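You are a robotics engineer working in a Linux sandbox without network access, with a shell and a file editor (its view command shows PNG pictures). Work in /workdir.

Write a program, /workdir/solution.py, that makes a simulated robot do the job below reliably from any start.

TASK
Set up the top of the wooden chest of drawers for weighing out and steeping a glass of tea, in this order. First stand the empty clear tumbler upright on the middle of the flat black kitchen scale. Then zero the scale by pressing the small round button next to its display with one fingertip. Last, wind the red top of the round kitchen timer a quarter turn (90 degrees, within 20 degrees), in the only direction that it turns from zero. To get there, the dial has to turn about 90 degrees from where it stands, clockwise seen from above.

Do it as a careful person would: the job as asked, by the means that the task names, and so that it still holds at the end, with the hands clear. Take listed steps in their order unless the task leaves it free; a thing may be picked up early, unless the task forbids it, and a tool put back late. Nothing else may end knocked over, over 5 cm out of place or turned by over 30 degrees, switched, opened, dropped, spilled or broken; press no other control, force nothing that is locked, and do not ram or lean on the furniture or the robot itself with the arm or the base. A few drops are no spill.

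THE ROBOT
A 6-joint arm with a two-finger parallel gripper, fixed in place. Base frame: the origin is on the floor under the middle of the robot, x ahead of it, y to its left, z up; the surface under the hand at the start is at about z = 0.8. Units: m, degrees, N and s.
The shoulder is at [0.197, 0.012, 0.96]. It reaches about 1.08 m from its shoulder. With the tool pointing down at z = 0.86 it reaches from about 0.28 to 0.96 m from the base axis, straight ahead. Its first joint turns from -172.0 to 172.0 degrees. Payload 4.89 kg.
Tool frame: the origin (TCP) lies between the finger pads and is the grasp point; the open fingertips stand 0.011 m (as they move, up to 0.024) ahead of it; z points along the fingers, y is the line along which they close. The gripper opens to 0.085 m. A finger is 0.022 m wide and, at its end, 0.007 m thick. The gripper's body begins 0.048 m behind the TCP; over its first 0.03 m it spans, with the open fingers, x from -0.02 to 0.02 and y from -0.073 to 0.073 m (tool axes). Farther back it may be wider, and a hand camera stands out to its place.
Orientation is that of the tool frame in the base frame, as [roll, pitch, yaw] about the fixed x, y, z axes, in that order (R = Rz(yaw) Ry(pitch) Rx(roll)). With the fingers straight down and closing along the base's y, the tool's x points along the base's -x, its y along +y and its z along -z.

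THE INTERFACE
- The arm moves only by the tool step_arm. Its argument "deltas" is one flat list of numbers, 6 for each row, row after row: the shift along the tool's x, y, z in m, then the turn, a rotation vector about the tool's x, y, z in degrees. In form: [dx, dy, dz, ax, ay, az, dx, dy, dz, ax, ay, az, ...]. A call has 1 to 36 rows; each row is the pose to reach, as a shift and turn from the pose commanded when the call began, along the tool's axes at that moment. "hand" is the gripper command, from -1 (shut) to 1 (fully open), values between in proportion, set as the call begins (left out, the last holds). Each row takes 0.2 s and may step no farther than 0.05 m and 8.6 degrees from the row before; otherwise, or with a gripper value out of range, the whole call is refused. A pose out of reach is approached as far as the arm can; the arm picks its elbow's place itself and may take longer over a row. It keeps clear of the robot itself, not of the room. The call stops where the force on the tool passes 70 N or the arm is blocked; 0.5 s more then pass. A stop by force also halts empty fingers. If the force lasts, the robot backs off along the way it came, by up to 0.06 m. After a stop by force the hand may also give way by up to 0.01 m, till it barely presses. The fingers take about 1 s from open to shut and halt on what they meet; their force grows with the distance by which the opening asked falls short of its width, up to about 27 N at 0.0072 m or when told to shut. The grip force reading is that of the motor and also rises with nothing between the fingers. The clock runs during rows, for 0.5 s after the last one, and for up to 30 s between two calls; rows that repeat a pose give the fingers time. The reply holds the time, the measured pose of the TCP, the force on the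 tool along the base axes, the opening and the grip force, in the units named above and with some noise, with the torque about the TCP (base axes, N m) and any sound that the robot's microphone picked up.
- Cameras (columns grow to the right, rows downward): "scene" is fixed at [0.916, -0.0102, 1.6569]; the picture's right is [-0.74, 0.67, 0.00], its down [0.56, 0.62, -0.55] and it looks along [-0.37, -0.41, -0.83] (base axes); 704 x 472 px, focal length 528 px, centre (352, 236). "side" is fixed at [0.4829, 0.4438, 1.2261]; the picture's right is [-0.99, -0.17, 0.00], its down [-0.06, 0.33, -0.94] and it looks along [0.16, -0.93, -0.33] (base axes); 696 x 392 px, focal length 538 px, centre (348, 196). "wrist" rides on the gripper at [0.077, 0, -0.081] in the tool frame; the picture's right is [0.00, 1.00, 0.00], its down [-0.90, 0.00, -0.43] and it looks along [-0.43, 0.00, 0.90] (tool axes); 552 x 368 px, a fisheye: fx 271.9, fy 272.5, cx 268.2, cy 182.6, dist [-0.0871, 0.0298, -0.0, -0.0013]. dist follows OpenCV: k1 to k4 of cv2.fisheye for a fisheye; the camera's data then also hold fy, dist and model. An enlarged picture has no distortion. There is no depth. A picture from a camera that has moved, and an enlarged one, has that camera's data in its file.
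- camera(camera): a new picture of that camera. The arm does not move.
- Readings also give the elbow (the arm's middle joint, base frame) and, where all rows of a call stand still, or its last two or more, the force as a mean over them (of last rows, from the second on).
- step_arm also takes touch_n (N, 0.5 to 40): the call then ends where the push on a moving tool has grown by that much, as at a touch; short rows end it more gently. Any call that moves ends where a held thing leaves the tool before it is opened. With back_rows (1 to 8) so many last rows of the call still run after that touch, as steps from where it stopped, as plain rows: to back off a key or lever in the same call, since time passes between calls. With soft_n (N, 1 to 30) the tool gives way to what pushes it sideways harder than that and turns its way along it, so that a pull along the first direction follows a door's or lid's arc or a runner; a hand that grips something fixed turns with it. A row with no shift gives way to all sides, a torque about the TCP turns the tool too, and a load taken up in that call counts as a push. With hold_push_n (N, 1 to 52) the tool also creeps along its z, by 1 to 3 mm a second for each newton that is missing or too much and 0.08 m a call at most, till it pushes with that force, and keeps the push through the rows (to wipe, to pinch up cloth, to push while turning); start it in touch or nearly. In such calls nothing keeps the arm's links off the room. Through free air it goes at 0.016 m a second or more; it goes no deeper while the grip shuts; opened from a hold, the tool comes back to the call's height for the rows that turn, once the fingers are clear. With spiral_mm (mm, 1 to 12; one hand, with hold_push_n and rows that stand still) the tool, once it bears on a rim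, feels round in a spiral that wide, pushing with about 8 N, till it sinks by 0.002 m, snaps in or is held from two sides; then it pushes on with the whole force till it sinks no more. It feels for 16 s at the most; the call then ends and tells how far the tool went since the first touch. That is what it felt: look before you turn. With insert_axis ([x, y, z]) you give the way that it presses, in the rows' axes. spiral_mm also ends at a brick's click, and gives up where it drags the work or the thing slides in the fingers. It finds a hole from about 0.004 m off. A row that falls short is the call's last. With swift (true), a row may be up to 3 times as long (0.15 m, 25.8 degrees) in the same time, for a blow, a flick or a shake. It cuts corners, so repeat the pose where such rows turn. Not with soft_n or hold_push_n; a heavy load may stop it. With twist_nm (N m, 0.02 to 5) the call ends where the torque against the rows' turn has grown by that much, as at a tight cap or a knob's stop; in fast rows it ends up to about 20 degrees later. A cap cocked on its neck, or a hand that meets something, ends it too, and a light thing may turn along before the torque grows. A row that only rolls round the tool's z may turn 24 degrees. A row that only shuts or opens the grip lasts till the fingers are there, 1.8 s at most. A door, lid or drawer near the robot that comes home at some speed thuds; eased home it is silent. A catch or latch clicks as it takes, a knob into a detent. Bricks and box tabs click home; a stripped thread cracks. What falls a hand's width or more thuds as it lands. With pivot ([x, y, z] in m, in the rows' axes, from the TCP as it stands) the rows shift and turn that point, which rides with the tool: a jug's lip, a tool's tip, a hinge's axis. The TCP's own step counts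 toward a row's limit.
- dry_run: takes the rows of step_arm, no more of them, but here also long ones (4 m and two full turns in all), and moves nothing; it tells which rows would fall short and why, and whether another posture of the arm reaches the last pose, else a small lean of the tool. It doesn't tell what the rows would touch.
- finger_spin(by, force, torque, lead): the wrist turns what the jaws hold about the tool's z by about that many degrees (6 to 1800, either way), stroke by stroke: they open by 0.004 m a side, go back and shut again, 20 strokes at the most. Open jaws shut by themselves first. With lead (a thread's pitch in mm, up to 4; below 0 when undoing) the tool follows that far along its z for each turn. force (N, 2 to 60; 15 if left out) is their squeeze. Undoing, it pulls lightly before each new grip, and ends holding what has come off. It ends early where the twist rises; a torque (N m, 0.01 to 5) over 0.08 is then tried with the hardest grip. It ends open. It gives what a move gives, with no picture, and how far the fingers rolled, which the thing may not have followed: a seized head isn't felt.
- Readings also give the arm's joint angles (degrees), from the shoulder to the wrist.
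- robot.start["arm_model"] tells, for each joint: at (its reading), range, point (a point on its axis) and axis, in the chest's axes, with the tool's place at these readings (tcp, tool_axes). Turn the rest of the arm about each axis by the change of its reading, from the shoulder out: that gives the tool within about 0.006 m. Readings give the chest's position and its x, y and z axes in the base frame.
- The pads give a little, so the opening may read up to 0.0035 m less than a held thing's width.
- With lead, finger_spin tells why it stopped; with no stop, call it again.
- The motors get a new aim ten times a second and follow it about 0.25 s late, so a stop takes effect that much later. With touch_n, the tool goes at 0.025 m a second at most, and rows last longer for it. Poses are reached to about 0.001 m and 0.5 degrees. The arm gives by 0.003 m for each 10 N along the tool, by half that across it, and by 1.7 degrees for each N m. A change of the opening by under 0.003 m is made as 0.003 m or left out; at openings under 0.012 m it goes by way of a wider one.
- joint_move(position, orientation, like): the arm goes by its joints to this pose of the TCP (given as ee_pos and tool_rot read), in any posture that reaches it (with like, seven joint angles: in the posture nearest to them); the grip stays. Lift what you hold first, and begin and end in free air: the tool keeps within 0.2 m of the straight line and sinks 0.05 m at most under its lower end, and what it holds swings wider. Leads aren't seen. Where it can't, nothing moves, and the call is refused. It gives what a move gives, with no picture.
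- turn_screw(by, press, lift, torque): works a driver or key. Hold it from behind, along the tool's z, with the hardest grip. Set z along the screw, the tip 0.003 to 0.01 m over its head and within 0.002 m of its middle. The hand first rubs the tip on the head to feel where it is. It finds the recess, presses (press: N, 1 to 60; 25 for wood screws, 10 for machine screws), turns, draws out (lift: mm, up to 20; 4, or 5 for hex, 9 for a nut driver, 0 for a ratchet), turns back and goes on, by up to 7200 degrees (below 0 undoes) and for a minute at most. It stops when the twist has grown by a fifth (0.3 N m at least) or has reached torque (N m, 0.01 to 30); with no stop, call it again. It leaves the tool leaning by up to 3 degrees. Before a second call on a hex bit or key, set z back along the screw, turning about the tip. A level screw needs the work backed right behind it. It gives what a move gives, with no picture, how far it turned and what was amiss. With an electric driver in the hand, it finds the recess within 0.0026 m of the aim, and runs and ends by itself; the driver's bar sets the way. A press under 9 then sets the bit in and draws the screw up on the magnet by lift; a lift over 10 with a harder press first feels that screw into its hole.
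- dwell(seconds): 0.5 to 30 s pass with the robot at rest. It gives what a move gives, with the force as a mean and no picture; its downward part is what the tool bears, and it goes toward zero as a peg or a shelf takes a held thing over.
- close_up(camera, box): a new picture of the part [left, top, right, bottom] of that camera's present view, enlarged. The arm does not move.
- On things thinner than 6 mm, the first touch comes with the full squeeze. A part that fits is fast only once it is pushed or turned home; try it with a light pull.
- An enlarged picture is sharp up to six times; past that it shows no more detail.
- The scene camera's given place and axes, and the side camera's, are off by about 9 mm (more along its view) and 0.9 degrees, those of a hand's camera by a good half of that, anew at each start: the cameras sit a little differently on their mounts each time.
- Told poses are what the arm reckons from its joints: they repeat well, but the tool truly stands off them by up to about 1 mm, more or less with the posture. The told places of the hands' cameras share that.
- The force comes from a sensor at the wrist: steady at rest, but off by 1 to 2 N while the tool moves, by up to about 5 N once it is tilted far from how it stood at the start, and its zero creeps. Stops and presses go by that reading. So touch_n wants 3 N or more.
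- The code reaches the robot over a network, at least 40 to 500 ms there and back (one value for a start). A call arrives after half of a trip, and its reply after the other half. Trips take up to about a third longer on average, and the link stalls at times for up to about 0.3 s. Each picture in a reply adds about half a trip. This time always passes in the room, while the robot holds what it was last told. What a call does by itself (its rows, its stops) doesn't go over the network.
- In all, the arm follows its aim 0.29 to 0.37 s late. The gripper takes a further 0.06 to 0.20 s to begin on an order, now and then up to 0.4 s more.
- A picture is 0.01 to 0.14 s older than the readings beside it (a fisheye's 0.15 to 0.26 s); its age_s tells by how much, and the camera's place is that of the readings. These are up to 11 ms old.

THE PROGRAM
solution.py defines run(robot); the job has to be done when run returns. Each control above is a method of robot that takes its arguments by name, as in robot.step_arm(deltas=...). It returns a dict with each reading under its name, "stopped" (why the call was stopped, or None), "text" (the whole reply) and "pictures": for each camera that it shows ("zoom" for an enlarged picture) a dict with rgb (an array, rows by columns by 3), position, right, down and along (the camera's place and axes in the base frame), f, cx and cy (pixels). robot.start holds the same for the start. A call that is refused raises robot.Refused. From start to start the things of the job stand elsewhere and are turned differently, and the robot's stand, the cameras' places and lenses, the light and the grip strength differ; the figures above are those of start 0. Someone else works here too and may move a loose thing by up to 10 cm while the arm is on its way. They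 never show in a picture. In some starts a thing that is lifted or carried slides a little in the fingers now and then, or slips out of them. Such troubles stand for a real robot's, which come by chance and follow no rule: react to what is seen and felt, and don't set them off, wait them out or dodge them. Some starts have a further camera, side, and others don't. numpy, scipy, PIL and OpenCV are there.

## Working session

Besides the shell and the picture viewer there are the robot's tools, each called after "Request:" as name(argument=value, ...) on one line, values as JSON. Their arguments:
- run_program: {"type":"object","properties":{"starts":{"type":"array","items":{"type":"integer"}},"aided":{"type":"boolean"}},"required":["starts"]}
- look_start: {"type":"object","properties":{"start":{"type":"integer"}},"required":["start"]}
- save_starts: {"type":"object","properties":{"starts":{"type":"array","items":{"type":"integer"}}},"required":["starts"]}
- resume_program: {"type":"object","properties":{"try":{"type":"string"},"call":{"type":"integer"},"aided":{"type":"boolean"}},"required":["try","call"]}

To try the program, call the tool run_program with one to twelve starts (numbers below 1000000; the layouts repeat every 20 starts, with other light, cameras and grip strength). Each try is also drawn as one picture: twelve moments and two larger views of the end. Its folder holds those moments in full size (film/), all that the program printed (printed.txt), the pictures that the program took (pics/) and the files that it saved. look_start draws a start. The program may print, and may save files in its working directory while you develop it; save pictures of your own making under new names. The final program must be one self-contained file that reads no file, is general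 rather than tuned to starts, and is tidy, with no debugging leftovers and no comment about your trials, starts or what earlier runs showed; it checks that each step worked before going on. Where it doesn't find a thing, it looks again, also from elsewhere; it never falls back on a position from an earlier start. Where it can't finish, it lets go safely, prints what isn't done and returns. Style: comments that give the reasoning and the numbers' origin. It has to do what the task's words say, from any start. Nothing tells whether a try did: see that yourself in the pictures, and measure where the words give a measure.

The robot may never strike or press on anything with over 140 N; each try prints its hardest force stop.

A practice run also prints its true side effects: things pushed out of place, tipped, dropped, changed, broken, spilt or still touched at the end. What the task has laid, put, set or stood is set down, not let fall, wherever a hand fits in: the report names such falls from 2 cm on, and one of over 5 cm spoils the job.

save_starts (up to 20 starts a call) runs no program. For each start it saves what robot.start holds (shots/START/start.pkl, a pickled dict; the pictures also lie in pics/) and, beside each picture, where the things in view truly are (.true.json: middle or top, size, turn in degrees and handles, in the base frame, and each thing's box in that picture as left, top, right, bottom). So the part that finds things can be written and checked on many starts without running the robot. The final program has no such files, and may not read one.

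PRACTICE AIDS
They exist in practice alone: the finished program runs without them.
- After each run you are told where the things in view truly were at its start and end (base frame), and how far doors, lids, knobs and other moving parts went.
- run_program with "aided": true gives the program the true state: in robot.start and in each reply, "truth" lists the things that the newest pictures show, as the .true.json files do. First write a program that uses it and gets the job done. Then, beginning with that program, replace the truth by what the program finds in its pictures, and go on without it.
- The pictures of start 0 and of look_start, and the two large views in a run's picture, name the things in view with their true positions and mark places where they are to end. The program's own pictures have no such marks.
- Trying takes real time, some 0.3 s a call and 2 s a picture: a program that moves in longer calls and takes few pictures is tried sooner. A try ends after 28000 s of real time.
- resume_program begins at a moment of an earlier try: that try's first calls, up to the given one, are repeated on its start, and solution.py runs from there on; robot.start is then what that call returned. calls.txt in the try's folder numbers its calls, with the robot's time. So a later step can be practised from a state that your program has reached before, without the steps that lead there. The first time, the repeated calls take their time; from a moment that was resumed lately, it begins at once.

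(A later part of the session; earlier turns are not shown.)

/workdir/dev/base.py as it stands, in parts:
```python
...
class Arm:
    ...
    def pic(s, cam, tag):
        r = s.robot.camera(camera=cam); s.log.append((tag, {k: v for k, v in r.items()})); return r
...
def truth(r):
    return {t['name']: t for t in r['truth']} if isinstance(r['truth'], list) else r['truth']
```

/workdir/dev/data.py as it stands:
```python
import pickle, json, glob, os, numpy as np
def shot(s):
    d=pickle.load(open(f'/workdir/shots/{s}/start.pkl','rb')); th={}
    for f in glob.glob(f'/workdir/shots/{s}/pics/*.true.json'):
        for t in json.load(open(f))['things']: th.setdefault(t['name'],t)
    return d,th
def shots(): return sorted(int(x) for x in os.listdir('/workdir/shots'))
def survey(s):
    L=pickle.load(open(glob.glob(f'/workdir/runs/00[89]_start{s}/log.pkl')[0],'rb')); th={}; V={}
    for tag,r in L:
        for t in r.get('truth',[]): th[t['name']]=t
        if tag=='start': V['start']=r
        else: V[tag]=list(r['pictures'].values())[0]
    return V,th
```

Request:
run_program(starts=[0], aided=true)

```text
start 0: the program ran to its end; ended at 14 s after 8 calls; force stops 0; side effects: none; picture: runs/010_start0/film.png
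truly, at the start (base frame, m): tumbler middle [0.589, -0.305, 0.846], turned -71.0 degrees; kitchen scale pan top [0.753, -0.231, 0.818], turned -135.0 degrees; kitchen scale tare button middle [0.641, -0.197, 0.819], slid to -0.0 (shut 0.0, open 0.002); dial middle [0.942, -0.376, 0.848], turned to 0.0 degrees (shut 0.0, open 355.0); microfibre cloth middle [0.317, -0.623, 0.803], its own corners [[0.313, -0.44, 0.803], [0.139, -0.62, 0.803], [0.319, -0.797, 0.803], [0.492, -0.617, 0.804]], 100% lying open; index card middle [0.495, -0.707, 0.8], turned -45.0 degrees; lid middle [0.26, -0.925, 1.01], turned -45.0 degrees; top chest drawer middle [0.436, -0.507, 0.679], slid to 0.0 (shut 0.0, open 0.343); coaster middle [0.395, -0.833, 0.803], turned -45.0 degrees; water bottle middle [0.26, -0.925, 0.906], turned -45.0 degrees; ink pad middle [0.627, -0.529, 0.808], turned -135.0 degrees
truly, at the end (base frame, m): tumbler middle [0.589, -0.305, 0.846], turned -71.0 degrees; kitchen scale pan top [0.753, -0.231, 0.818], turned -135.0 degrees; kitchen scale tare button middle [0.641, -0.197, 0.819], slid to -0.0 (shut 0.0, open 0.002); dial middle [0.942, -0.376, 0.848], turned to 0.0 degrees (shut 0.0, open 355.0)
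truly, parts that move: kitchen scale tare button slides from 0 (shut) to 2 (open) mm: -0 at the start, -0 to -0 on the way, -0 at the end; dial turns from 0 (shut) to 355 (open) degrees: 0 at the start, 0 to 0 on the way, 0 at the end; top chest drawer slides from 0 (shut) to 343 (open) mm: 0 at the start, 0 to 0 on the way, 0 at the end
ilt': 0, 'foot_top_z': [0.8, 0.816]}, {'name': 'kitchen timer', 'centre': [0.942, -0.376, 0.817], 'size': [0.062, 0.062, 0.034], 'yaw': 36.0, 'tilt': 0, 'foot_top_z': [0.8, 0.834]}], 'pictures': {}}
{'stopped': None, 'text': 'every row is in reach', 'every row is in reach': '', 'truth': [{'name': 'tumbler', 'centre': [0.589, -0.305, 0.846], 'size': [0.08, 0.078, 0.092], 'yaw': -71.0, 'tilt': 0, 'foot_top_z': [0.8, 0.892]}, {'name': 'kitchen scale pan', 'top': [0.753, -0.231, 0.818], 'size': [0.146, 0.14], 'yaw': -135.0}, {'name': 'kitchen scale tare button', 'centre': [0.641, -0.197, 0.819], 'handles': [[0.641, -0.197, 0.821]], 'moves': 'slides', 'axis': [0.0, 0.0, -1.0], 'now': -0.0, 'shut_open': [0.0, 0.002]}, {'name': 'dial', 'centre': [0.942, -0.376, 0.848], 'moves': 'turns', 'axis': [0.0, 0.0, -1.0], 'pivot': [0.942, -0.376, 0.839], 'now': 0.0, 'shut_open': [0.0, 355.0]}, {'name': 'kitchen scale', 'centre': [0.74, -0.218, 0.809], 'size': [0.17, 0.22, 0.018], 'yaw': -135.0, 'tilt': 0, 'foot_top_z': [0.8, 0.818]}, {'name': 'rubber stamp', 'centre': [0.726, -0.459, 0.839], 'size': [0.062, 0.032, 0.078], 'yaw': -135.0, 'tilt': 0, 'foot_top_z': [0.8, 0.878], 'handles': [[0.726, -0.459, 0.861]]}, {'name': 'ink pad', 'centre': [0.627, -0.529, 0.808], 'size': [0.11, 0.144, 0.016], 'yaw': -135.0, 'tilt': 0, 'foot_top_z': [0.8, 0.816]}, {'name': 'kitchen timer', 'centre': [0.942, -0.376, 0.817], 'size': [0.062, 0.062, 0.034], 'yaw': 36.0, 'tilt':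 0, 'foot_top_z': [0.8, 0.834]}], 'pictures': {}}
move t=8.4 [0.5003, 0.3, 1.1995] [-179.9, 0.0, 179.8] F [0.4, -0.2, -0.2] T [-0.01, 0.06, -0.02] w 0.0853 0.1   []
move t=10.8 [0.7336, 0.3806, 1.1989] [-180.0, 0.3, 179.8] F [0.4, 0.1, -0.2] T [-0.01, 0.03, -0.03] w 0.0853 0.1   []
     ['out of reach, approached as far as the arm can: row 7 (row 7: joint 3 at its end (1 is at the shoulder); short by 0.019 m and 0.0 degrees)']
 t=12.7 [0.7133, 0.3808, 1.1993] [-180.0, 0.3, 179.8] F [0.0, 0.3, -0.2] T [-0.06, 0.01, -0.03] w 0.0853 0.1   []
 t=13.7 [0.6928, 0.3807, 1.1986] [-180.0, 0.3, 179.8] F [0.3, -0.5, -0.3] T [0.05, 0.03, -0.01] w 0.0853 0.0   []
dict_keys(['stopped', 'text', 'time_s', 'ee_pos', 'tool_rot', 'contact_force', 'ft_torque', 'width', 'finger_force', 'joint angles', 'elbow', 'chest position', 'chest axes', 'truth', 'pictures', 'arm_model']) dict_keys(['position', 'right', 'down', 'along', 'f', 'cx', 'cy', 'fy', 'dist', 'model', 'age_s', 'rgb']) [ 4.310e-01 -4.000e-04 -9.024e-01] [ 0.165  -0.5182  1.1267]
```

```bash
cd /workdir; cat > dev/sol.py <<'E'
"""Stand the tumbler on the kitchen scale, zero the scale, then wind the timer a quarter turn.

The fixed cameras are off by a centimetre or two, so they only tell where to look. What the
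fingers are to touch is measured with the hand camera just beforehand, because someone may have
moved it, and each step is checked by sight or feel before the next one begins.

Units are m, degrees and N. An azimuth counts anticlockwise from the base's x, seen from above.
"""
from collections import namedtuple

import cv2
import numpy as np
from scipy import ndimage, optimize
from scipy.spatial.transform import Rotation

UP = np.array([0.0, 0.0, 1.0])
ROUGH_TOP_Z = 0.80                  # from the task; the camera's calibration refines it

# The sizes of the things, measured on them. Heights count from the surface they stand on.
GLASS_HEIGHT, GLASS_RADIUS, GLASS_WALL = 0.092, 0.040, 0.002
SCALE_HEIGHT, SCALE_HALF, SCALE_CORNER = 0.018, (0.110, 0.085), 0.020
# Places on the scale, from the middle of its body: real toward the display, imaginary leftward.
PAN_AT, DISPLAY_AT, BUTTON_AT = -0.018, 0.0863, 0.085 + 0.055j
DISPLAY_HALF, BUTTON_HEIGHT = (0.0124, 0.0305), 0.003
TIMER_RADIUS = 0.031
DIAL_OUTLINE = np.array([(0.0307, 0.0498), (0.0287, 0.0564), (0.0257, 0.0579), (0.0144, 0.062)])
BAND_HEIGHTS = np.arange(0.0370, 0.0491, 0.0004)    # the numbered white band, which turns
MARK_HEIGHTS = np.arange(0.0250, 0.0301, 0.0005)    # the red index mark on the body, which stays

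# The gripper. Its outermost corners are listed in the tool frame for one side (y >= 0).
FULL_OPENING = 0.085
HAND_CORNERS = np.array([
    (0.011, 0.050, 0.015), (-0.011, 0.050, 0.015), (0.011, 0.056, -0.020), (-0.011, 0.056, -0.020),
    (0.017, 0.075, -0.037), (-0.017, 0.075, -0.037), (0.017, 0.068, -0.092), (-0.017, 0.068, -0.092),
    (0.064, 0.014, -0.095), (0.088, 0.014, -0.084), (0.088, 0.0, -0.084), (0.098, 0.014, -0.105),
    (-0.054, 0.020, -0.084), (-0.054, 0.020, -0.120), (-0.065, 0.030, -0.242)])

Wall = namedtuple('Wall', 'yaw distance')           # the plane p . heading(yaw) = distance


class Trouble(Exception):
    """A step cannot be finished."""


# ---------------------------------------------------------------------------------- geometry

def heading(azimuth):
    angle = np.radians(azimuth)
    return np.stack([np.cos(angle), np.sin(angle), np.zeros_like(angle)], axis=-1)


def azimuth_of(vector):
    return np.degrees(np.arctan2(vector[1], vector[0]))


def wrapped(angle):
    return (angle + 180) % 360 - 180


def at_height(point, z):
    return np.array([point[0], point[1], z])


def level_distance(a, b):
    return np.linalg.norm((a - b)[..., :2], axis=-1)


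def level_grid(centre, reach, step):
    ticks = np.arange(-round(reach / step), round(reach / step) + 1) * step
    x, y = np.meshgrid(ticks, ticks, indexing='ij')
    return centre + np.stack([x, y, np.zeros_like(x)], axis=-1)


def hand_axes(yaw, tilt=0.0):
    """Fingers down and the camera looking toward azimuth yaw; tilt swings the fingers that way."""
    return Rotation.from_euler('ZY', [yaw, -tilt], degrees=True).as_matrix() @ np.diag([-1, 1, -1])


def hand_clearance(position, axes, wall, glass_foot):
    """The smallest gap between the hand at this pose and the wall or the tumbler."""
    corners = position + np.vstack([HAND_CORNERS, HAND_CORNERS * [1, -1, 1]]) @ axes.T
    beside = level_distance(corners, glass_foot) - GLASS_RADIUS
    above = corners[:, 2] - glass_foot[2] - GLASS_HEIGHT
    return min(wall.distance - (corners @ heading(wall.yaw)).max(),
               np.hypot(beside.clip(0), above.clip(0)).min())


class Scale:
    """The scale's pose: the middle of its top, and the azimuth from there to the display."""

    def __init__(self, centre, yaw):
        self.centre, self.yaw = centre, yaw
        self.ink = None             # the display's lettering, once seen from close by

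    def point(self, place):
        offset = np.asarray(place) * np.exp(1j * np.radians(self.yaw))
        return self.centre + np.stack([offset.real, offset.imag, 0 * offset.real], axis=-1)

    def covers(self, points, margin=0.0):
        offset = points - self.centre
        return ((abs(offset @ heading(self.yaw)) < SCALE_HALF[0] + margin)
                & (abs(offset @ heading(self.yaw + 90)) < SCALE_HALF[1] + margin))

    def display_corners(self, half=DISPLAY_HALF):
        signs = np.array([(1, 1), (-1, 1), (-1, -1), (1, -1)])
        return self.point(DISPLAY_AT + (signs * half) @ [1, 1j])


# ---------------------------------------------------------------------------------- pictures

def told_axes(picture):
    axes = np.column_stack([picture['right'], picture['down'], picture['along']])
    return Rotation.from_matrix(axes).as_matrix()


class View:
    """A picture and the pose of its camera, read by points of the base frame."""

    def __init__(self, picture, pose=None):
        self.picture = picture
        self.position, self.axes = pose or (np.asarray(picture['position']), told_axes(picture))
        self.rgb = np.asarray(picture['rgb'], np.float32)
        self.grey = self.rgb.mean(axis=2)
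        # Logarithms make contrast independent of the light; the offset tames grain in the blacks.
        self.logs = np.log(self.grey + 12)
        red, green, blue = np.moveaxis(cv2.GaussianBlur(self.rgb, (0, 0), 0.8), -1, 0)
        self.redness = (red - np.maximum(green, blue)) / (red + 10)     # dial 0.65, wood 0.2
        self.hue = np.log(np.dstack([red + 6, green + 6]) / np.dstack([green + 6, blue + 6]))

    def project(self, points):
        """Column, row, and whether the point is in the picture."""
        lens = self.picture
        x, y, z = np.moveaxis((points - self.position) @ self.axes, -1, 0)
        if lens.get('model') == 'fisheye':
            radius = np.hypot(x, y) + 1e-12
            angle = np.arctan2(radius, z)
            gain = angle * np.polyval([*lens['dist'][::-1], 1], angle ** 2) / radius
            ahead = angle < np.radians(58)          # the picture is black beyond 60 degrees
        else:
            gain, ahead = 1 / np.maximum(z, 0.01), z > 0.01
        u = lens['cx'] - 0.5 + lens['f'] * gain * x     # cx and cy count from a pixel's corner
        v = lens['cy'] - 0.5 + lens.get('fy', lens['f']) * gain * y
        rows, columns = self.grey.shape
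        return u, v, ahead & (u > 1) & (u < columns - 2) & (v > 1) & (v < rows - 2)

    def sample(self, image, points, step=0.0):
        """The image at a 2D array of points, smoothed to suit their spacing, and which are seen."""
        sigma = 0.45 * step / self.pixel_size(points)
        if sigma > 0.5:
            image = cv2.GaussianBlur(image, (0, 0), sigma)
        u, v, seen = self.project(points)
        return cv2.remap(image, u.astype(np.float32), v.astype(np.float32), cv2.INTER_LINEAR,
                         borderMode=cv2.BORDER_REPLICATE), seen

    def pixel_size(self, points):
        middle = points.reshape(-1, 3).mean(axis=0)
        return np.linalg.norm(middle - self.position) / self.picture['f']

    def aim(self, z):
        """Where the camera looks at height z; a flat gaze is cut short."""
        along = self.axes[:, 2]
        return at_height(self.position + along * (z - self.position[2]) / min(along[2], -0.5), z)


def slopes_of(values, seen, blur):
    """The gradient on a level grid as complex numbers, zero near what is not seen."""
    along_x, along_y = np.gradient(cv2.GaussianBlur(values, (0, 0), blur))
    return (along_x + 1j * along_y) * ndimage.binary_erosion(seen, iterations=int(2 * blur) + 1)


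def best_places(score, grid, floor):
    """Up to three distinct peaks of a score over a grid, the best first."""
    places = []
    while len(places) < 3 and score.max() > floor:
        places.append(grid[np.unravel_index(score.argmax(), score.shape)])
        score = np.where(level_distance(grid, places[-1]) < 0.05, 0, score)
    return places


def find_edges(view, image, points, normals, reach):
    """How far along each normal the image rises most steeply, and by how much it rises there."""
    step = 0.0002
    offsets = np.arange(-reach, reach + step / 2, step)
    values, seen = view.sample(image, points[:, None] + offsets[:, None] * normals[:, None])
    width = max(0.7 * view.pixel_size(points) / step, 1.0)
    rise = ndimage.gaussian_filter1d(values, width, axis=1, order=1, mode='nearest') * 2.5 * width
    return offsets[rise.argmax(axis=1)], rise.max(axis=1) * seen.all(axis=1)


def fit_offsets(basis, offsets, rise):
    """A linear fit to edge offsets that sheds outliers, and the share of edges that agree.

    A rise of 0.1 (a tenth of the brightness) is well above the grain; a true edge lies within
    half a millimetre of the fit.
    """
    weights = strength = np.clip(rise / 0.3, 0.001, 1)
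    for tolerance in 0.0003 * np.array([6, 4, 3, 2, 1.5, 1, 1, 1]):
        root = np.sqrt(weights)
        fit = np.linalg.lstsq(basis * root[:, None], offsets * root, rcond=None)[0]
        miss = offsets - basis @ fit
        weights = strength / (1 + (miss / tolerance) ** 2) ** 2
    return fit, np.mean((abs(miss) < 0.0005) & (rise > 0.1))


def fit_round(view, image, foot, outline):
    """Fit an upright round thing, given as rings (radius, height), to where the image rises.

    Returns its foot, how much wider it looks than it should, and the share of edges that agree.
    """
    outward = heading(np.arange(0, 360, 4.0))
    radii, heights = np.transpose(outline)
    depths = view.position[2] - foot[2] - heights
    gains = depths[0] / depths      # carries each ring along its rays to the level of the first
    for reach in (0.004, 0.003, 0.002, 0.0015):
        middles = view.position + (foot + heights[:, None] * UP - view.position) * gains[:, None]
        rings = middles[:, None] + (radii * gains)[:, None, None] * outward
        outermost = (rings * outward).sum(axis=2).argmax(axis=0)
        points = rings[outermost, np.arange(len(outward))]
        edges = find_edges(view, image, points, outward, reach)
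        fit, share = fit_offsets(np.column_stack([outward[:, :2], np.ones(len(outward))]), *edges)
        foot = foot + at_height(fit, 0)
    return foot, fit[2], share


# ---------------------------------------------------------------------------------- the scale

def rectangle_edges(middle, half, corner, step):
    """Points on a rectangle's straight sides and their outward normals, as complex numbers."""
    points, normals = [], []
    for side, normal in enumerate([1, 1j, -1, -1j]):
        length = half[1 - side % 2] - corner
        run = np.arange(-length + step / 2, length, step)
        points.append(middle + normal * (half[side % 2] + 1j * run))
        normals.append(np.full(len(run), normal))
    return np.concatenate(points), np.concatenate(normals)


def spot_scale(view, near, reach):
    """The scale's pose to 3 mm and 3 degrees: a dark rectangle with a bright one at one end."""
    step = 0.003
    grid = level_grid(near + SCALE_HEIGHT * UP, reach + 0.14, step)
    slopes = slopes_of(*view.sample(view.logs, grid, step), blur=0.8)
    slopes = (slopes / (abs(slopes) + 0.06)).astype(np.complex64)   # direction counts, not contrast
    body, body_normals = rectangle_edges(0, SCALE_HALF, SCALE_CORNER, step)
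    display, display_normals = rectangle_edges(DISPLAY_AT, DISPLAY_HALF, 0.002, step / 2)
    points = np.concatenate([body, display]) / step
    normals = np.concatenate([body_normals / len(body), -display_normals / len(display)]) / 2
    size = int(abs(points).max()) + 2
    best, found = 0.4, []           # a perfect match scores 1, the scale 0.45 to 0.85
    for yaw in np.arange(0, 360, 3.0):
        turn = np.exp(1j * np.radians(yaw))
        cells = np.round(points * turn) + size * (1 + 1j)
        kernel = np.zeros((2 * size + 1, 2 * size + 1), np.complex64)
        np.add.at(kernel, (cells.real.astype(int), cells.imag.astype(int)), normals * turn)
        score = sum(cv2.filter2D(part(slopes).copy(), -1, part(kernel).copy(),
                                 borderType=cv2.BORDER_CONSTANT) for part in (np.real, np.imag))
        if score.max() > best:
            best, found = score.max(), [Scale(best_places(score, grid, 0)[0], yaw)]
    return found


def fit_display(view, scale):
    """The display's corners where its four edges meet, or None if glare or a finger hides one."""
    corners = scale.display_corners()
    run = np.linspace(0.1, 0.9, 25)
    for reach in (0.0045, 0.002, 0.0015):
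        lines, shares = [], []
        for a, b in zip(corners, np.roll(corners, -1, axis=0)):
            inward = np.cross(UP, b - a) / np.linalg.norm(b - a)
            edges = find_edges(view, view.grey / 50, a + run[:, None] * (b - a),
                               np.tile(inward, (len(run), 1)), reach)
            fit, share = fit_offsets(np.column_stack([1 - run, run]), *edges)
            lines.append(np.cross(at_height(a + fit[0] * inward, 1), at_height(b + fit[1] * inward, 1)))
            shares.append(share)
        meets = np.cross(np.roll(lines, 1, axis=0), lines)
        corners = np.array([at_height(meet / meet[2], scale.centre[2]) for meet in meets])
    return corners if min(shares) > 0.6 else None


def measure_scale(view, near):
    """The scale's pose to a millimetre with its display's lettering and corners, or None."""
    for rough in spot_scale(view, near, 0.13):
        corners = fit_display(view, rough)
        if corners is not None:
            yaw = azimuth_of(corners[0] + corners[1] - corners[2] - corners[3]) - 90
            scale = Scale(corners.mean(axis=0) - DISPLAY_AT * heading(yaw), yaw)
            across, along = (np.arange(0.002 - half, half - 0.002, 0.0005) for half in DISPLAY_HALF)
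            grey, _ = view.sample(view.grey, scale.point(DISPLAY_AT + across[:, None] + 1j * along))
            paper = ndimage.grey_closing(grey, size=15)     # 7 mm, wider than any stroke
            scale.ink = cv2.GaussianBlur(1 - grey / (paper + 1), (0, 0), 2)
            scale.corners = corners
            return scale
    return None


def same_reading(ink, other):
    """Like lettering correlates at over 0.9, a weight with the zero at under 0.5."""
    return np.corrcoef(ink.ravel(), other.ravel())[0, 1] > 0.75


# ---------------------------------------------------------------------------------- the tumbler

def rim_score(view, feet, step):
    """For each possible foot of the tumbler, the share of its rim that shows as a dark line.

    The glass is all but invisible; only its rim is darker than what lies on either side of it.
    """
    logs, seen = view.sample(view.logs, feet + GLASS_HEIGHT * UP, step)
    seen = ndimage.binary_erosion(seen, iterations=3).astype(np.float32)
    radius = GLASS_RADIUS - GLASS_WALL / 2
    gap = max(0.003, 2 * view.pixel_size(feet))

    def shifted(values, offset):
        matrix = np.float32([[1, 0, offset[1] / step], [0, 1, offset[0] / step]])
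        return cv2.warpAffine(values, matrix, values.shape[::-1], borderMode=cv2.BORDER_REPLICATE,
                              flags=cv2.INTER_LINEAR | cv2.WARP_INVERSE_MAP)

    ways = heading(np.arange(0, 360, 7.5))
    score = np.zeros_like(logs)
    for way in ways:
        inner, line, outer = (shifted(logs, (radius + d) * way) for d in (-gap, 0, gap))
        score += np.clip((np.minimum(inner, outer) - line) / 0.12, 0, 1) * shifted(seen, radius * way)
    return score / len(ways)


def spot_tumbler(view, near, reach, scale):
    """Likely feet of the tumbler, which stands on the top or, a little higher, on the scale."""
    step = 0.002
    low = level_grid(near, reach + GLASS_RADIUS, step)
    high = low + SCALE_HEIGHT * UP
    on_scale = scale.covers(low)
    score = np.where(on_scale, rim_score(view, high, step), rim_score(view, low, step))
    return best_places(score, np.where(on_scale[..., None], high, low), 0.3)


def measure_tumbler(view, foot):
    """The tumbler's foot to a millimetre, or None if no rim of its size is there."""
    foot, excess, share = fit_round(view, view.logs, foot, [(GLASS_RADIUS, GLASS_HEIGHT)])
    return foot if share > 0.45 and abs(excess) < 0.0015 else None


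def plan_route(view, start, goal, scale):
    """The corner of a two-legged low route for the tumbler that keeps clear of other things.

    Whatever differs in hue from the bare wood is taken to be in the way; shadows and the glass
    do not. The map is drawn at the height of the carried foot, where such things would be met.
    """
    step = 0.004
    middle = at_height((start + goal) / 2, goal[2] + 0.02)
    grid = level_grid(middle, 0.35, step)
    hue, seen = view.sample(view.hue, grid, step)
    open_top = seen & ~scale.covers(grid, 0.015)
    wood = np.median(hue[open_top & (level_distance(grid, middle) < 0.14)], axis=0)
    clutter = open_top & (np.linalg.norm(hue - wood, axis=2) > 0.15)    # grain stays under 0.1
    room = ndimage.distance_transform_edt(~ndimage.binary_opening(clutter)) * step - GLASS_RADIUS

    def cost(corner):
        path = np.vstack([np.linspace(start, corner, 20), np.linspace(corner, goal, 20)])
        cells = ((path - grid[0, 0])[:, :2] / step).T
        lack = (0.03 - ndimage.map_coordinates(room, cells, order=1, mode='nearest')).clip(0)
        legs = np.array([level_distance(start, corner), level_distance(corner, goal)])
        return legs @ (1 + (lack.reshape(2, -1) ** 2).mean(axis=1) / 0.01 ** 2)

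    corners = level_grid(middle, 0.12, 0.015).reshape(-1, 3)
    return min(corners, key=lambda corner: cost(corner) + 0.01 * level_distance(corner, middle))


# ---------------------------------------------------------------------------------- the timer

def spot_timer(view, near, reach):
    """Likely feet of the timer: the middles of strongly red patches about as large as its top."""
    step = 0.003
    feet = level_grid(near, reach + TIMER_RADIUS, step)
    redness, seen = view.sample(view.redness, feet + DIAL_OUTLINE[:, 1].mean() * UP, step)
    red = ((redness > 0.45) & seen).astype(np.float32)
    return best_places(ndimage.gaussian_filter(red, 0.018 / step), feet, 0.3)  # the whole top: 0.77


def measure_timer(view, near, reach):
    """The timer's foot to a millimetre or two, or None if its red top is not in plain sight."""
    for rough in spot_timer(view, near, reach):
        foot, excess, share = fit_round(view, -view.redness, rough, DIAL_OUTLINE)
        if share > 0.45 and abs(excess) < 0.002:
            return foot
    return None


def unwrap_timer(view, image, foot, heights):
    """The timer's side rolled out, two columns to a degree, and the columns that face the camera."""
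    outward = heading(np.arange(0, 360, 0.5))
    strip, seen = view.sample(image, foot + TIMER_RADIUS * outward + heights[:, None, None] * UP)
    sight = at_height(view.position - foot, 0) - TIMER_RADIUS * outward
    facing = (sight * outward).sum(axis=1) > 0.35 * np.linalg.norm(sight, axis=1)
    return strip, facing & seen.all(axis=0)


def read_band(view, foot):
    """The ticks and numerals of the dial's band without its shading; NaN where it is not seen."""
    logs, seen = unwrap_timer(view, view.logs, foot, BAND_HEIGHTS)
    ink = ndimage.grey_closing(logs, size=(1, 21), mode='wrap') - logs
    return np.where(seen, ndimage.gaussian_filter(ink, 1.5), np.nan)


def band_turn(before, after, most):
    """By how much the band has turned clockwise, or None if the two readings do not match."""
    turns = np.arange(-4, most + 4, 0.5)
    matches = []
    for turn in turns:
        turned = np.roll(before, -int(2 * turn), axis=1)
        both = np.isfinite(turned + after)
        matches.append(np.corrcoef(turned[both], after[both])[0, 1] if both.sum() > 1000 else 0)
    return turns[np.argmax(matches)] if max(matches) > 0.5 else None


def find_mark(view, foot):
    """The azimuth of the index mark on the timer's body, or None if it faces away."""
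    redness, seen = unwrap_timer(view, view.redness, foot, MARK_HEIGHTS)
    redness = np.median(redness, axis=0) * seen
    return redness.argmax() / 2 if redness.max() > 0.45 else None


def find_wall(view, scale):
    """The wall, taken to rise from the top's back edge; None if that edge is not seen.

    The scale faces its user, so the edge lies behind it, within 45 degrees of square. It is the
    longest straight line there across which the wood's reddish hue ends.
    """
    step = 0.005
    near = scale.centre - SCALE_HEIGHT * UP
    grid = level_grid(near, 0.8, step)
    slopes = slopes_of(*view.sample(view.hue[..., 0].copy(), grid, step), blur=1.5)
    strong = abs(slopes) > 0.006
    points, falls = grid[strong] - near, np.degrees(np.angle(-slopes[strong]))
    longest, wall = 0.2, None
    for yaw in scale.yaw + 180 + np.arange(-44, 45):
        depths = points[abs(wrapped(falls - yaw)) < 18] @ heading(yaw)
        lengths, bins = np.histogram(depths, np.arange(0.08, 0.6, step))
        lengths = ndimage.gaussian_filter1d(lengths * step, 1.0)
        if lengths.max() > longest:
            longest = lengths.max()
            wall = Wall(wrapped(yaw), near @ heading(yaw) + bins[lengths.argmax()] + step / 2)
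    return wall


# ---------------------------------------------------------------------------------- the arm

class Arm:
    """Straight moves to poses of the base frame, and pictures from the hand camera."""

    def __init__(self, robot):
        self.robot, self.reading = robot, robot.start
        # Rows count from the commanded pose, which is not reported, so it is tracked here.
        self.aim_position, self.aim_axes = self.position, self.axes
        picture = robot.start['pictures']['wrist']
        self.camera_offset = self.axes.T @ (picture['position'] - self.position)
        self.camera_axes = self.axes.T @ told_axes(picture)
        self.mount = np.zeros(6)    # the camera's shift and turn from its told seat, in its own axes

    @property
    def position(self):
        return np.array(self.reading['ee_pos'], float)

    @property
    def axes(self):
        return Rotation.from_euler('xyz', self.reading['tool_rot'], degrees=True).as_matrix()

    @property
    def width(self):
        return self.reading['width']

    def row_to(self, position, axes):
        turn = Rotation.from_matrix(self.aim_axes.T @ axes).as_rotvec(degrees=True)
        return np.concatenate([self.aim_axes.T @ (position - self.aim_position), turn])

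    def reaches(self, position, axes):
        reply = self.robot.dry_run(deltas=self.row_to(position, axes).tolist())
        return 'every row is in reach' in reply['text']

    def move(self, position, axes=None, step=0.04, turn=8.0, **options):
        """Move in rows of this step and turn; tell whether the hand got there.

        Two last rows stand still, since the arm lags by 0.3 s and its pictures by as much again.
        """
        axes = self.aim_axes if axes is None else axes
        row = self.row_to(position, axes)
        count = np.ceil(max(np.linalg.norm(row[:3]) / step, np.linalg.norm(row[3:]) / turn))
        count = int(np.clip(count, 1, 34))
        shares = np.minimum(np.arange(1, count + 3) / count, 1)
        self.reading = self.robot.step_arm(deltas=np.outer(shares, row).ravel().tolist(), **options)
        arrived = not self.reading['stopped'] and 'out of reach' not in self.reading['text']
        self.aim_position = position if arrived else self.position
        self.aim_axes = axes if arrived or np.linalg.norm(row[3:]) < 0.1 else self.axes
        return arrived

    def travel(self, position, axes=None):
        """Move through free air, as far as the arm reaches."""
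        self.move(position, axes)
        if self.reading['stopped']:
            raise Trouble('the arm was stopped on its way')
        # Unloaded, the arm is within 1 mm and 0.5 degrees of its aim; more is a tracking error.
        error = self.row_to(self.position, self.axes)
        if np.linalg.norm(error[:3]) > 0.001:
            self.aim_position = self.position
        if np.linalg.norm(error[3:]) > 0.7:
            self.aim_axes = self.axes

    def rise_to(self, z):
        if self.aim_position[2] < z:
            self.move(at_height(self.aim_position, z), step=0.02)

    def grip(self, opening):
        self.reading = self.robot.step_arm(deltas=[0.0] * 6, hand=2 * opening / FULL_OPENING - 1)

    def upward_force(self):
        self.reading = self.robot.dwell(seconds=0.5)
        return self.reading.get('mean force', self.reading['contact_force'])[2]

    def camera_pose(self, picture, position, mount):
        """The hand camera's pose, anchored to the TCP so that eye and fingers share their errors."""
        axes = told_axes(picture)
        return (position + axes @ (self.camera_axes.T @ self.camera_offset + mount[:3]),
                axes @ Rotation.from_rotvec(mount[3:]).as_matrix())

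    def look(self):
        picture = self.robot.camera(camera='wrist')['pictures']['wrist']
        return View(picture, self.camera_pose(picture, self.position, self.mount))

    def look_closer(self, view, point, reach):
        """An enlargement of what the view shows within reach of the point."""
        u, v, _ = view.project(point)
        half = reach / view.pixel_size(point)
        box = np.clip([u - half, v - half, u + half, v + half], 0, view.grey.shape[::-1] * 2)
        picture = self.robot.close_up(camera='wrist', box=[int(b) for b in box])['pictures']['zoom']
        return View(picture, (view.position, view.axes))

    def position_facing(self, point, axes, distance):
        """The TCP that, with these axes, has the point in the middle of the picture."""
        return point - axes @ (self.camera_offset + distance * self.camera_axes[:, 2])

    def calibrate(self, sightings, scale):
        """Fit the camera's seat so that all sightings of the display agree; return the scale's z.

        A sighting is (view, TCP, corners). The seat is told only to some 5 mm and 0.5 degrees,
        while the open fingers clear the tumbler by 2.6 mm. Returns None if they do not agree.
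        """
        def misses(x):
            mount, model = x[:6], Scale(x[6:9], x[9]).display_corners(x[10:])
            errors = []
            for view, position, corners in sightings:
                eye, axes = self.camera_pose(view.picture, position, mount)
                rays = (corners - view.position) @ view.axes @ axes.T
                errors.append((eye + rays * (x[8] - eye[2]) / rays[:, 2:] - model)[:, :2].ravel())
            return np.concatenate(errors)

        def weighted(x):
            return np.r_[misses(x) / 0.0003, x[:3] / 0.004, x[3:6] / np.radians(0.4),
                         (x[8] - ROUGH_TOP_Z - SCALE_HEIGHT) / 0.004]

        guess = np.r_[self.mount, scale.centre, scale.yaw, DISPLAY_HALF]
        fit = optimize.least_squares(weighted, guess, x_scale='jac').x
        if misses(fit).std() > 0.0005:      # sharp corners agree to 0.2 mm
            return None
        self.mount = fit[:6]
        return fit[8]


# ---------------------------------------------------------------------------------- the job

class Job:
    def __init__(self, robot):
        self.robot, self.arm = robot, Arm(robot)
        self.top = ROUGH_TOP_Z
        self.scale = self.wall = self.glass_foot = self.zero_ink = None

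    @property
    def safe_z(self):
        """A height at which the fingertips pass 3 cm over the tumbler, even on the scale."""
        return self.top + SCALE_HEIGHT + GLASS_HEIGHT + 0.05

    @property
    def facing(self):
        """The hand's usual yaw: camera at the display's end of the scale, away from the wall."""
        return self.scale.yaw + 180

    def hover(self, point, height, axes):
        """Bring the hand over a point, no nearer to the wall than the hand is wide."""
        position = at_height(point, self.top + height)
        if self.wall:
            normal = heading(self.wall.yaw)
            position -= normal * max(position @ normal - self.wall.distance + 0.08, 0)
        self.arm.rise_to(self.safe_z)
        self.arm.travel(position, axes)

    # ------------------------------------------------------------------------------ searching

    def overviews(self):
        """Wide views to search in: from the fixed cameras, then from an arc round the robot.

        The arc passes through the hand's start, so it is in free air; going along it also
        takes the arm out of the fixed cameras' way.
        """
        def fixed(name):
            return View(self.robot.camera(camera=name)['pictures'][name])

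        start = self.robot.start
        yield from (fixed(name) for name in ('scene', 'side') if name in start['pictures'])
        for swing in (0, -30, -60, 30, 60):
            yaw = azimuth_of(start['ee_pos']) + swing
            self.hover(np.hypot(*start['ee_pos'][:2]) * heading(yaw), 0.3, hand_axes(yaw, 10))
            yield self.arm.look()
            yield fixed('scene')

    def locate(self, name, hint, spot, inspect):
        """Inspect the place where a thing was last seen, then every place that a search offers."""
        found = None if hint is None else inspect(hint)
        if found is not None:
            return found
        for view in self.overviews():
            for guess in spot(view, view.aim(self.top), 0.6):
                found = inspect(guess)
                if found is not None:
                    return found
        raise Trouble(f'the {name} was not found')

    def on_top(self, point):
        """Whether a thing can stand here: in reach and, as far as is known, before the wall."""
        return (0.25 < np.hypot(*point[:2]) < 1.15
                and (not self.wall or point @ heading(self.wall.yaw) < self.wall.distance + 0.02))

    def inspect_scale(self, guess):
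        if not self.on_top(guess.centre):
            return None
        yaw = self.facing if self.scale else azimuth_of(guess.centre)
        for aside in (0, 0.06, -0.06):      # another viewpoint moves a glare off the display
            self.hover(guess.centre - 0.07 * heading(yaw) + aside * heading(yaw + 90), 0.2,
                       hand_axes(yaw))
            scale = measure_scale(self.arm.look(), at_height(guess.centre, self.top))
            if scale:
                return scale
        return None

    def find_scale(self):
        self.scale = self.locate('scale', self.scale, spot_scale, self.inspect_scale)

    def inspect_tumbler(self, guess):
        if not self.on_top(guess):
            return None
        self.hover(guess, guess[2] - self.top + 0.2, hand_axes(self.facing))
        view = self.arm.look()
        for rough in spot_tumbler(view, at_height(guess, self.top), 0.12, self.scale):
            foot = measure_tumbler(view, rough)
            if foot is not None:
                return foot
        return None

    def find_tumbler(self):
        self.glass_foot = self.locate('tumbler', self.glass_foot,
                                      lambda *where: spot_tumbler(*where, self.scale),
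                                      self.inspect_tumbler)

    def view_timer(self, foot, side):
        """Look down at the timer from the front or, by side degrees, from beside it."""
        axes = hand_axes(self.wall.yaw + side, 25)
        position = self.arm.position_facing(foot + 0.045 * UP, axes, 0.29)
        self.hover(position, position[2] - self.top, axes)
        return self.arm.look()

    def inspect_timer(self, guess):
        if not self.on_top(guess):
            return None
        for side in (0, 30, -30):
            view = self.view_timer(guess, side)
            foot = measure_timer(view, guess, 0.13)
            if foot is not None:
                self.wall = find_wall(view, self.scale) or self.wall
                return foot
        return None

    # ------------------------------------------------------------------------------ preparing

    def prepare(self):
        """Find the scale, calibrate the hand camera on its display, and find the wall."""
        # Opposite yaws tell the camera's shift from the scale's place, two heights tell its turn
        # from its shift, and a tilt tells its height from the top's. As (yaw, tilt, distance):
        poses = [(70, 0, 0.23), (70, 0, 0.14), (-70, 0, 0.14), (-70, 0, 0.23), (0, 25, 0.17)]
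        for aside in (0, 0.03, -0.03):
            self.find_scale()
            target = self.scale.point(DISPLAY_AT + 1j * aside)
            sightings = []
            for yaw, tilt, distance in poses:
                axes = hand_axes(self.facing + yaw, tilt)
                self.arm.travel(target - distance * axes[:, 2], axes)
                view = self.arm.look()
                scale = measure_scale(view, at_height(self.scale.centre, self.top))
                if scale:
                    sightings.append((view, self.arm.position, scale.corners))
            scale_z = self.arm.calibrate(sightings, self.scale) if len(sightings) >= 4 else None
            if scale_z is not None:
                break
        else:
            raise Trouble("the hand camera could not be calibrated on the scale's display")
        self.top = scale_z - SCALE_HEIGHT - 0.0005      # the display stands that much proud
        self.wall = find_wall(self.arm.look(), self.scale)
        if not self.wall:
            self.wall = next(filter(None, (find_wall(v, self.scale) for v in self.overviews())), None)
        if not self.wall:
            raise Trouble("the top's back edge was not found")
        self.find_scale()
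        self.zero_ink = self.scale.ink

    # ------------------------------------------------------------------------------ the tumbler

    def stand_tumbler(self):
        self.prepare()
        for _ in range(8):
            self.find_tumbler()
            pan = self.scale.point(PAN_AT)
            if level_distance(self.glass_foot, pan) < 0.03:
                self.find_scale()
                pan = self.scale.point(PAN_AT)
                weighs = not same_reading(self.scale.ink, self.zero_ink)
                if weighs and level_distance(self.glass_foot, pan) < 0.008:
                    return
            self.hover((self.glass_foot + pan) / 2, 0.25, hand_axes(self.facing))
            view = self.arm.look()
            self.scale = measure_scale(view, at_height(self.scale.centre, self.top)) or self.scale
            corner = plan_route(view, self.glass_foot, self.scale.point(PAN_AT), self.scale)
            if self.grip_tumbler():
                self.carry_tumbler(corner)
            self.let_go()
        raise Trouble('the tumbler could not be brought to the middle of the scale')

    def holds_tumbler(self):
        """The glass tapers and the pads give, so a good grip reads a little under the rim's width."""
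        return 2 * GLASS_RADIUS - 0.008 < self.arm.width < 2 * GLASS_RADIUS + 0.002

    def grip_tumbler(self):
        """Take the tumbler from above, 22 mm under its rim, short of the finger joints."""
        arm = self.arm
        self.hover(self.glass_foot, self.safe_z - self.top, hand_axes(self.facing))
        foot = measure_tumbler(arm.look(), self.glass_foot)
        if foot is None:
            return False
        self.glass_foot = foot
        arm.travel(foot + (GLASS_HEIGHT + 0.02) * UP)
        if not arm.move(foot + (GLASS_HEIGHT - 0.022) * UP, step=0.005, touch_n=4):
            return False
        arm.grip(0)
        return self.holds_tumbler()

    def carry_tumbler(self, corner):
        """Carry the tumbler to the pan with its foot 2 cm higher than that: a slip does no harm."""
        arm = self.arm
        grip_height = arm.aim_position[2] - self.glass_foot[2]
        z = self.top + SCALE_HEIGHT + 0.02 + grip_height

        def carry_to(*points):
            for point in points:
                arrived = arm.move(at_height(point, z), step=0.015)
                self.glass_foot = at_height(arm.position, self.top)
                if not (arrived and self.holds_tumbler()):
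                    return False
            return True

        start = self.glass_foot
        # Stopping 2 cm short of the pan's middle keeps the whole display in the picture.
        if not carry_to(start, corner, self.scale.point(PAN_AT + 0.02)):
            return
        scale = measure_scale(arm.look(), at_height(self.scale.centre, self.top))
        if scale:
            self.scale = scale
            carry_to(scale.point(PAN_AT))
        else:
            carry_to(corner, start)

    def let_go(self):
        """Set down by touch what is held, open, and lift the hand clear."""
        arm = self.arm
        if self.holds_tumbler() and arm.reading['finger_force'] > 5:
            # With the fingers 3 cm under the rim, the deepest they go, the foot is on the top.
            arm.move(at_height(arm.aim_position, self.top + GLASS_HEIGHT - 0.03),
                     step=0.0015, touch_n=5)
        arm.grip(FULL_OPENING)
        arm.rise_to(self.safe_z)

    # ------------------------------------------------------------------------------ the button

    def zero_scale(self):
        """Press the button with one finger, the other passing down beside the scale."""
        arm = self.arm
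        opening = 0.04
        fingertip = np.array([0, opening / 2 + 0.0035, 0.022])  # the middle of its end, at this opening
        for force in (6, 9, 12):    # the button gives at about 3 N
            axes = hand_axes(self.facing)
            touch = self.scale.point(BUTTON_AT) + BUTTON_HEIGHT * UP - axes @ fingertip
            arm.grip(opening)
            self.hover(touch, self.safe_z - self.top, axes)
            arm.travel(touch + 0.012 * UP)
            arm.move(touch - 0.007 * UP, step=0.001, touch_n=force)
            self.let_go()
            self.find_scale()
            if same_reading(self.scale.ink, self.zero_ink):
                return
        raise Trouble('the display does not read zero')

    # ------------------------------------------------------------------------------ the timer

    def wind_timer(self):
        """Wind the dial by 92 degrees against its body: it runs down by 0.1 degree a second."""
        foot, wound = None, 0.0
        for _ in range(4):
            foot = self.locate('timer', foot, spot_timer, self.inspect_timer)
            mark = self.index_mark(foot)
            turned = self.turn_dial(foot, 92 - wound)
            if turned and mark is not None:
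                mark_now = self.index_mark(foot)
                turned -= 0 if mark_now is None else wrapped(mark - mark_now)
            wound += turned
            if wound > 82:
                return wound
        raise Trouble(f'the dial is wound by only {wound:.0f} degrees')

    def index_mark(self, near):
        """The azimuth of the mark on the timer's body, or None if it faces the wall."""
        for side in (50, -50):
            view = self.view_timer(near, side)
            foot = measure_timer(view, near, 0.02)
            if foot is not None:
                mark = find_mark(self.arm.look_closer(view, foot + 0.035 * UP, 0.05), foot)
                if mark is not None:
                    return mark
        return None

    @staticmethod
    def dial_grip(foot, yaw, tilt):
        """The pose with the pads' ends on the dial's axis and their tips 5 mm clear of the body."""
        axes = hand_axes(yaw, tilt)
        return foot + 0.0495 * UP - 0.012 * axes[:, 2], axes

    def plan_stroke(self, foot, stroke):
        """The yaw to begin a stroke at, and the tilt, that leave the hand the most room.

        Tilting brings a far timer into reach and takes the hand off the wall, but lowers the
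        camera toward the tumbler. Past 2 cm of room, the plainer pose is better.
        """
        # The timer may overhang the back edge, but the wall is certainly behind it.
        behind = foot @ heading(self.wall.yaw) + TIMER_RADIUS
        wall = Wall(self.wall.yaw, max(self.wall.distance, behind))
        options = []
        for tilt in range(0, 27, 2):
            for side in range(-60, 61, 5):
                yaw = wall.yaw + side + stroke / 2
                poses = [self.dial_grip(foot, yaw - part * stroke, tilt) for part in (0, 0.5, 1)]
                room = min(hand_clearance(*pose, wall, self.glass_foot) for pose in poses)
                if room > 0:
                    options.append((1e-4 * tilt + 2e-5 * abs(side) - min(room, 0.02), yaw, tilt))
        too_steep = -1
        for _, yaw, tilt in sorted(options):
            if tilt > too_steep:
                ends = [self.dial_grip(foot, yaw - part * stroke, tilt) for part in (0, 1)]
                # 7 cm back along the fingers is where the hand comes in from.
                if all(self.arm.reaches(position - back * axes[:, 2], axes)
                       for position, axes in ends for back in (0.07, -0.005)):
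                    return yaw, tilt
                too_steep = tilt
        raise Trouble('there is no room to grip the dial')

    def turn_dial(self, foot, angle):
        """Turn the dial clockwise in short strokes; return the turn that its band showed.

        A stroke under 30 degrees, the spacing of the long ticks, can be read off the band beyond
        doubt, and needs little room. Nothing is done if the timer is no longer where it was.
        """
        arm = self.arm
        longest, opening = 25, 2 * TIMER_RADIUS + 0.015
        yaw, tilt = self.plan_stroke(foot, longest)
        position, axes = self.dial_grip(foot, yaw, tilt)
        entry = position - 0.07 * axes[:, 2]
        arm.grip(opening)
        self.hover(entry, self.safe_z - self.top + 0.02, axes)
        arm.travel(entry)
        foot, turned = measure_timer(arm.look(), foot, 0.01), 0.0
        if foot is not None and arm.move(*self.dial_grip(foot, yaw, tilt), step=0.005, touch_n=5):
            foot, band = self.read_dial(foot)
            for _ in range(7):
                if turned > angle - 3:
                    break
                stroke = min(longest, angle - turned + 1)
                self.stroke_dial(foot, yaw, tilt, stroke)
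                arm.grip(opening)
                arm.move(*self.dial_grip(foot, yaw, tilt), turn=6)
                foot, band_now = self.read_dial(foot)
                turn = band_turn(band, band_now, stroke)
                if turn is None:
                    raise Trouble("the dial's band could not be read")
                turned, band = turned + turn, band_now
        arm.move(entry, step=0.015)
        self.let_go()
        return turned

    def read_dial(self, near):
        """The timer's foot and its band, seen from between the open fingers."""
        for _ in range(2):
            view = self.arm.look()
            foot = measure_timer(view, near, 0.01)
            if foot is not None:
                return foot, read_band(view, foot)
        raise Trouble('the timer is no longer between the fingers')

    def stroke_dial(self, foot, yaw, tilt, stroke):
        """Grip the dial, press the timer on the top so that its body stays, and turn."""
        arm = self.arm
        position, axes = self.dial_grip(foot, yaw, tilt)
        arm.move(position, axes)
        free = arm.upward_force()
        arm.grip(0)
        if abs(arm.width - 2 * TIMER_RADIUS) > 0.004:
            raise Trouble('the fingers did not close on the dial')
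        # The arm gives about 1 mm for 2 N. With 4 N the body still creeps; with 7 N it holds.
        for depth in (0.004, 0.006, 0.008):
            arm.move(position - depth * UP)
            if arm.upward_force() - free > 6:
                break
        else:
            raise Trouble('the timer could not be pressed on the top')
        position, axes = self.dial_grip(foot, yaw - stroke, tilt)
        arm.move(position - depth * UP, axes, turn=5)
        arm.move(position)


def run(robot):
    job = Job(robot)
    steps = [('stand the tumbler on the scale', job.stand_tumbler),
             ('zero the scale', job.zero_scale),
             ('wind the timer', job.wind_timer)]
    for done, (name, step) in enumerate(steps):
        try:
            step()
        except (Trouble, robot.Refused) as trouble:
            job.let_go()
            print(f'Stopped: {trouble}. Not done:', '; '.join(name for name, _ in steps[done:]))
            return
        print(f'Done: {name}.')
E
cat > dev/dbg.py <<'E'


# ======== debug wrapper (practice only) ========
import pickle as _pk, time as _tm, traceback as _tb
_run = run
class _Spy:
    def __init__(s, robot):
        s._r = robot; s.start = robot.start; s.Refused = robot.Refused; s.log = []; s.truth = {}; s.n = 0; s.last = robot.start
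        s._truth(robot.start)
    def _truth(s, r):
        for t in r.get('truth', []) or []:
            c = np.array(t.get('centre', t.get('top'))); o = s.truth.get(t['name'])
            if o is not None and t['name'] not in ('dial', 'kitchen scale pan', 'kitchen scale tare button'):
                d = c - np.array(o.get('centre', o.get('top')))
                if np.linalg.norm(d) > 0.004 or abs(t.get('tilt', 0) - o.get('tilt', 0)) > 1:
                    print('      ## %s moved by %s to %s tilt %s' % (t['name'], d.round(3), c, t.get('tilt')))
            s.truth[t['name']] = t
    def __getattr__(s, name):
        def call(**kw):
            r = getattr(s._r, name)(**kw); s.n += 1; s._truth(r)
            if 'ee_pos' in r: s.last = r
            s.log.append((s.n, name, {k: v for k, v in kw.items() if k != 'deltas'}, {k: v for k, v in r.items() if k != 'truth'}, dict(s.truth), s.last['ee_pos']))
            extra = [l for l in r['text'].split('\n') if l.startswith(('heard', 'out of', 'stopped'))]
            if extra and name != 'dry_run': print('    [%d] t=%.0f' % (s.n, r.get('time_s', -1)), r.get('ee_pos'), 'w', r.get('width'), 'F', r.get('contact_force'), [e[:110] for e in extra])
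            return r
        return call
def _watch(spy, name, show):
    f = globals()[name]
    def g(*a, **k):
        r = f(*a, **k); m = show(a, r)
        if m: print('  [%d] %s: %s' % (spy.n, name, m))
        return r
    globals()[name] = g
def _method(spy, cls, name, show):
    f = getattr(cls, name)
    def g(*a, **k):
        r = f(*a, **k); print('[%d] t=%.0f %s: %s' % (spy.n, spy.last['time_s'], name, show(a, r))); return r
    setattr(cls, name, g)
def run(robot):
    np.set_printoptions(precision=4, suppress=True, linewidth=200)
    spy = _Spy(robot); T = spy.truth
    def err(p, name):
        if p is None: return 'None'
        if name not in T: return str(p)
        d = (p - np.array(T[name].get('centre', T[name].get('top')))) * 1000
        return 'err fwd %.1f lat %.1f' % (d @ heading(-45.), d @ heading(45.))
    _watch(spy, 'fit_round', lambda a, r: '%s excess %.1f share %.2f' % (err(r[0], 'tumbler' if len(a[3]) == 1 else 'dial'), r[1] * 1000, r[2]))
    _watch(spy, 'measure_scale', lambda a, r: 'None' if r is None else err(r.point(PAN_AT), 'kitchen scale pan') + ' yaw %.1f' % r.yaw)
    _watch(spy, 'same_reading', lambda a, r: '%.2f' % np.corrcoef(a[0].ravel(), a[1].ravel())[0, 1])
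    _watch(spy, 'find_wall', lambda a, r: str(r and np.round(r, 3)))
    _watch(spy, 'find_mark', lambda a, r: '%s body yaw %s' % (r, T.get('kitchen timer', {}).get('yaw')))
    _watch(spy, 'band_turn', lambda a, r: '%s of %.1f; true dial %s body %s' % (r, a[2], T.get('dial', {}).get('now'), T.get('kitchen timer', {}).get('yaw')))
    _watch(spy, 'plan_route', lambda a, r: 'start %s corner %s goal %s' % (a[1][:2], r[:2], a[2][:2]))
    _method(spy, Arm, 'calibrate', lambda a, r: '%s n=%d mount %s %s' % (r, len(a[1]), (a[0].mount[:3] * 1000).round(1), np.degrees(a[0].mount[3:]).round(2)))
    _method(spy, Job, 'plan_stroke', lambda a, r: 'yaw %.0f tilt %d' % r)
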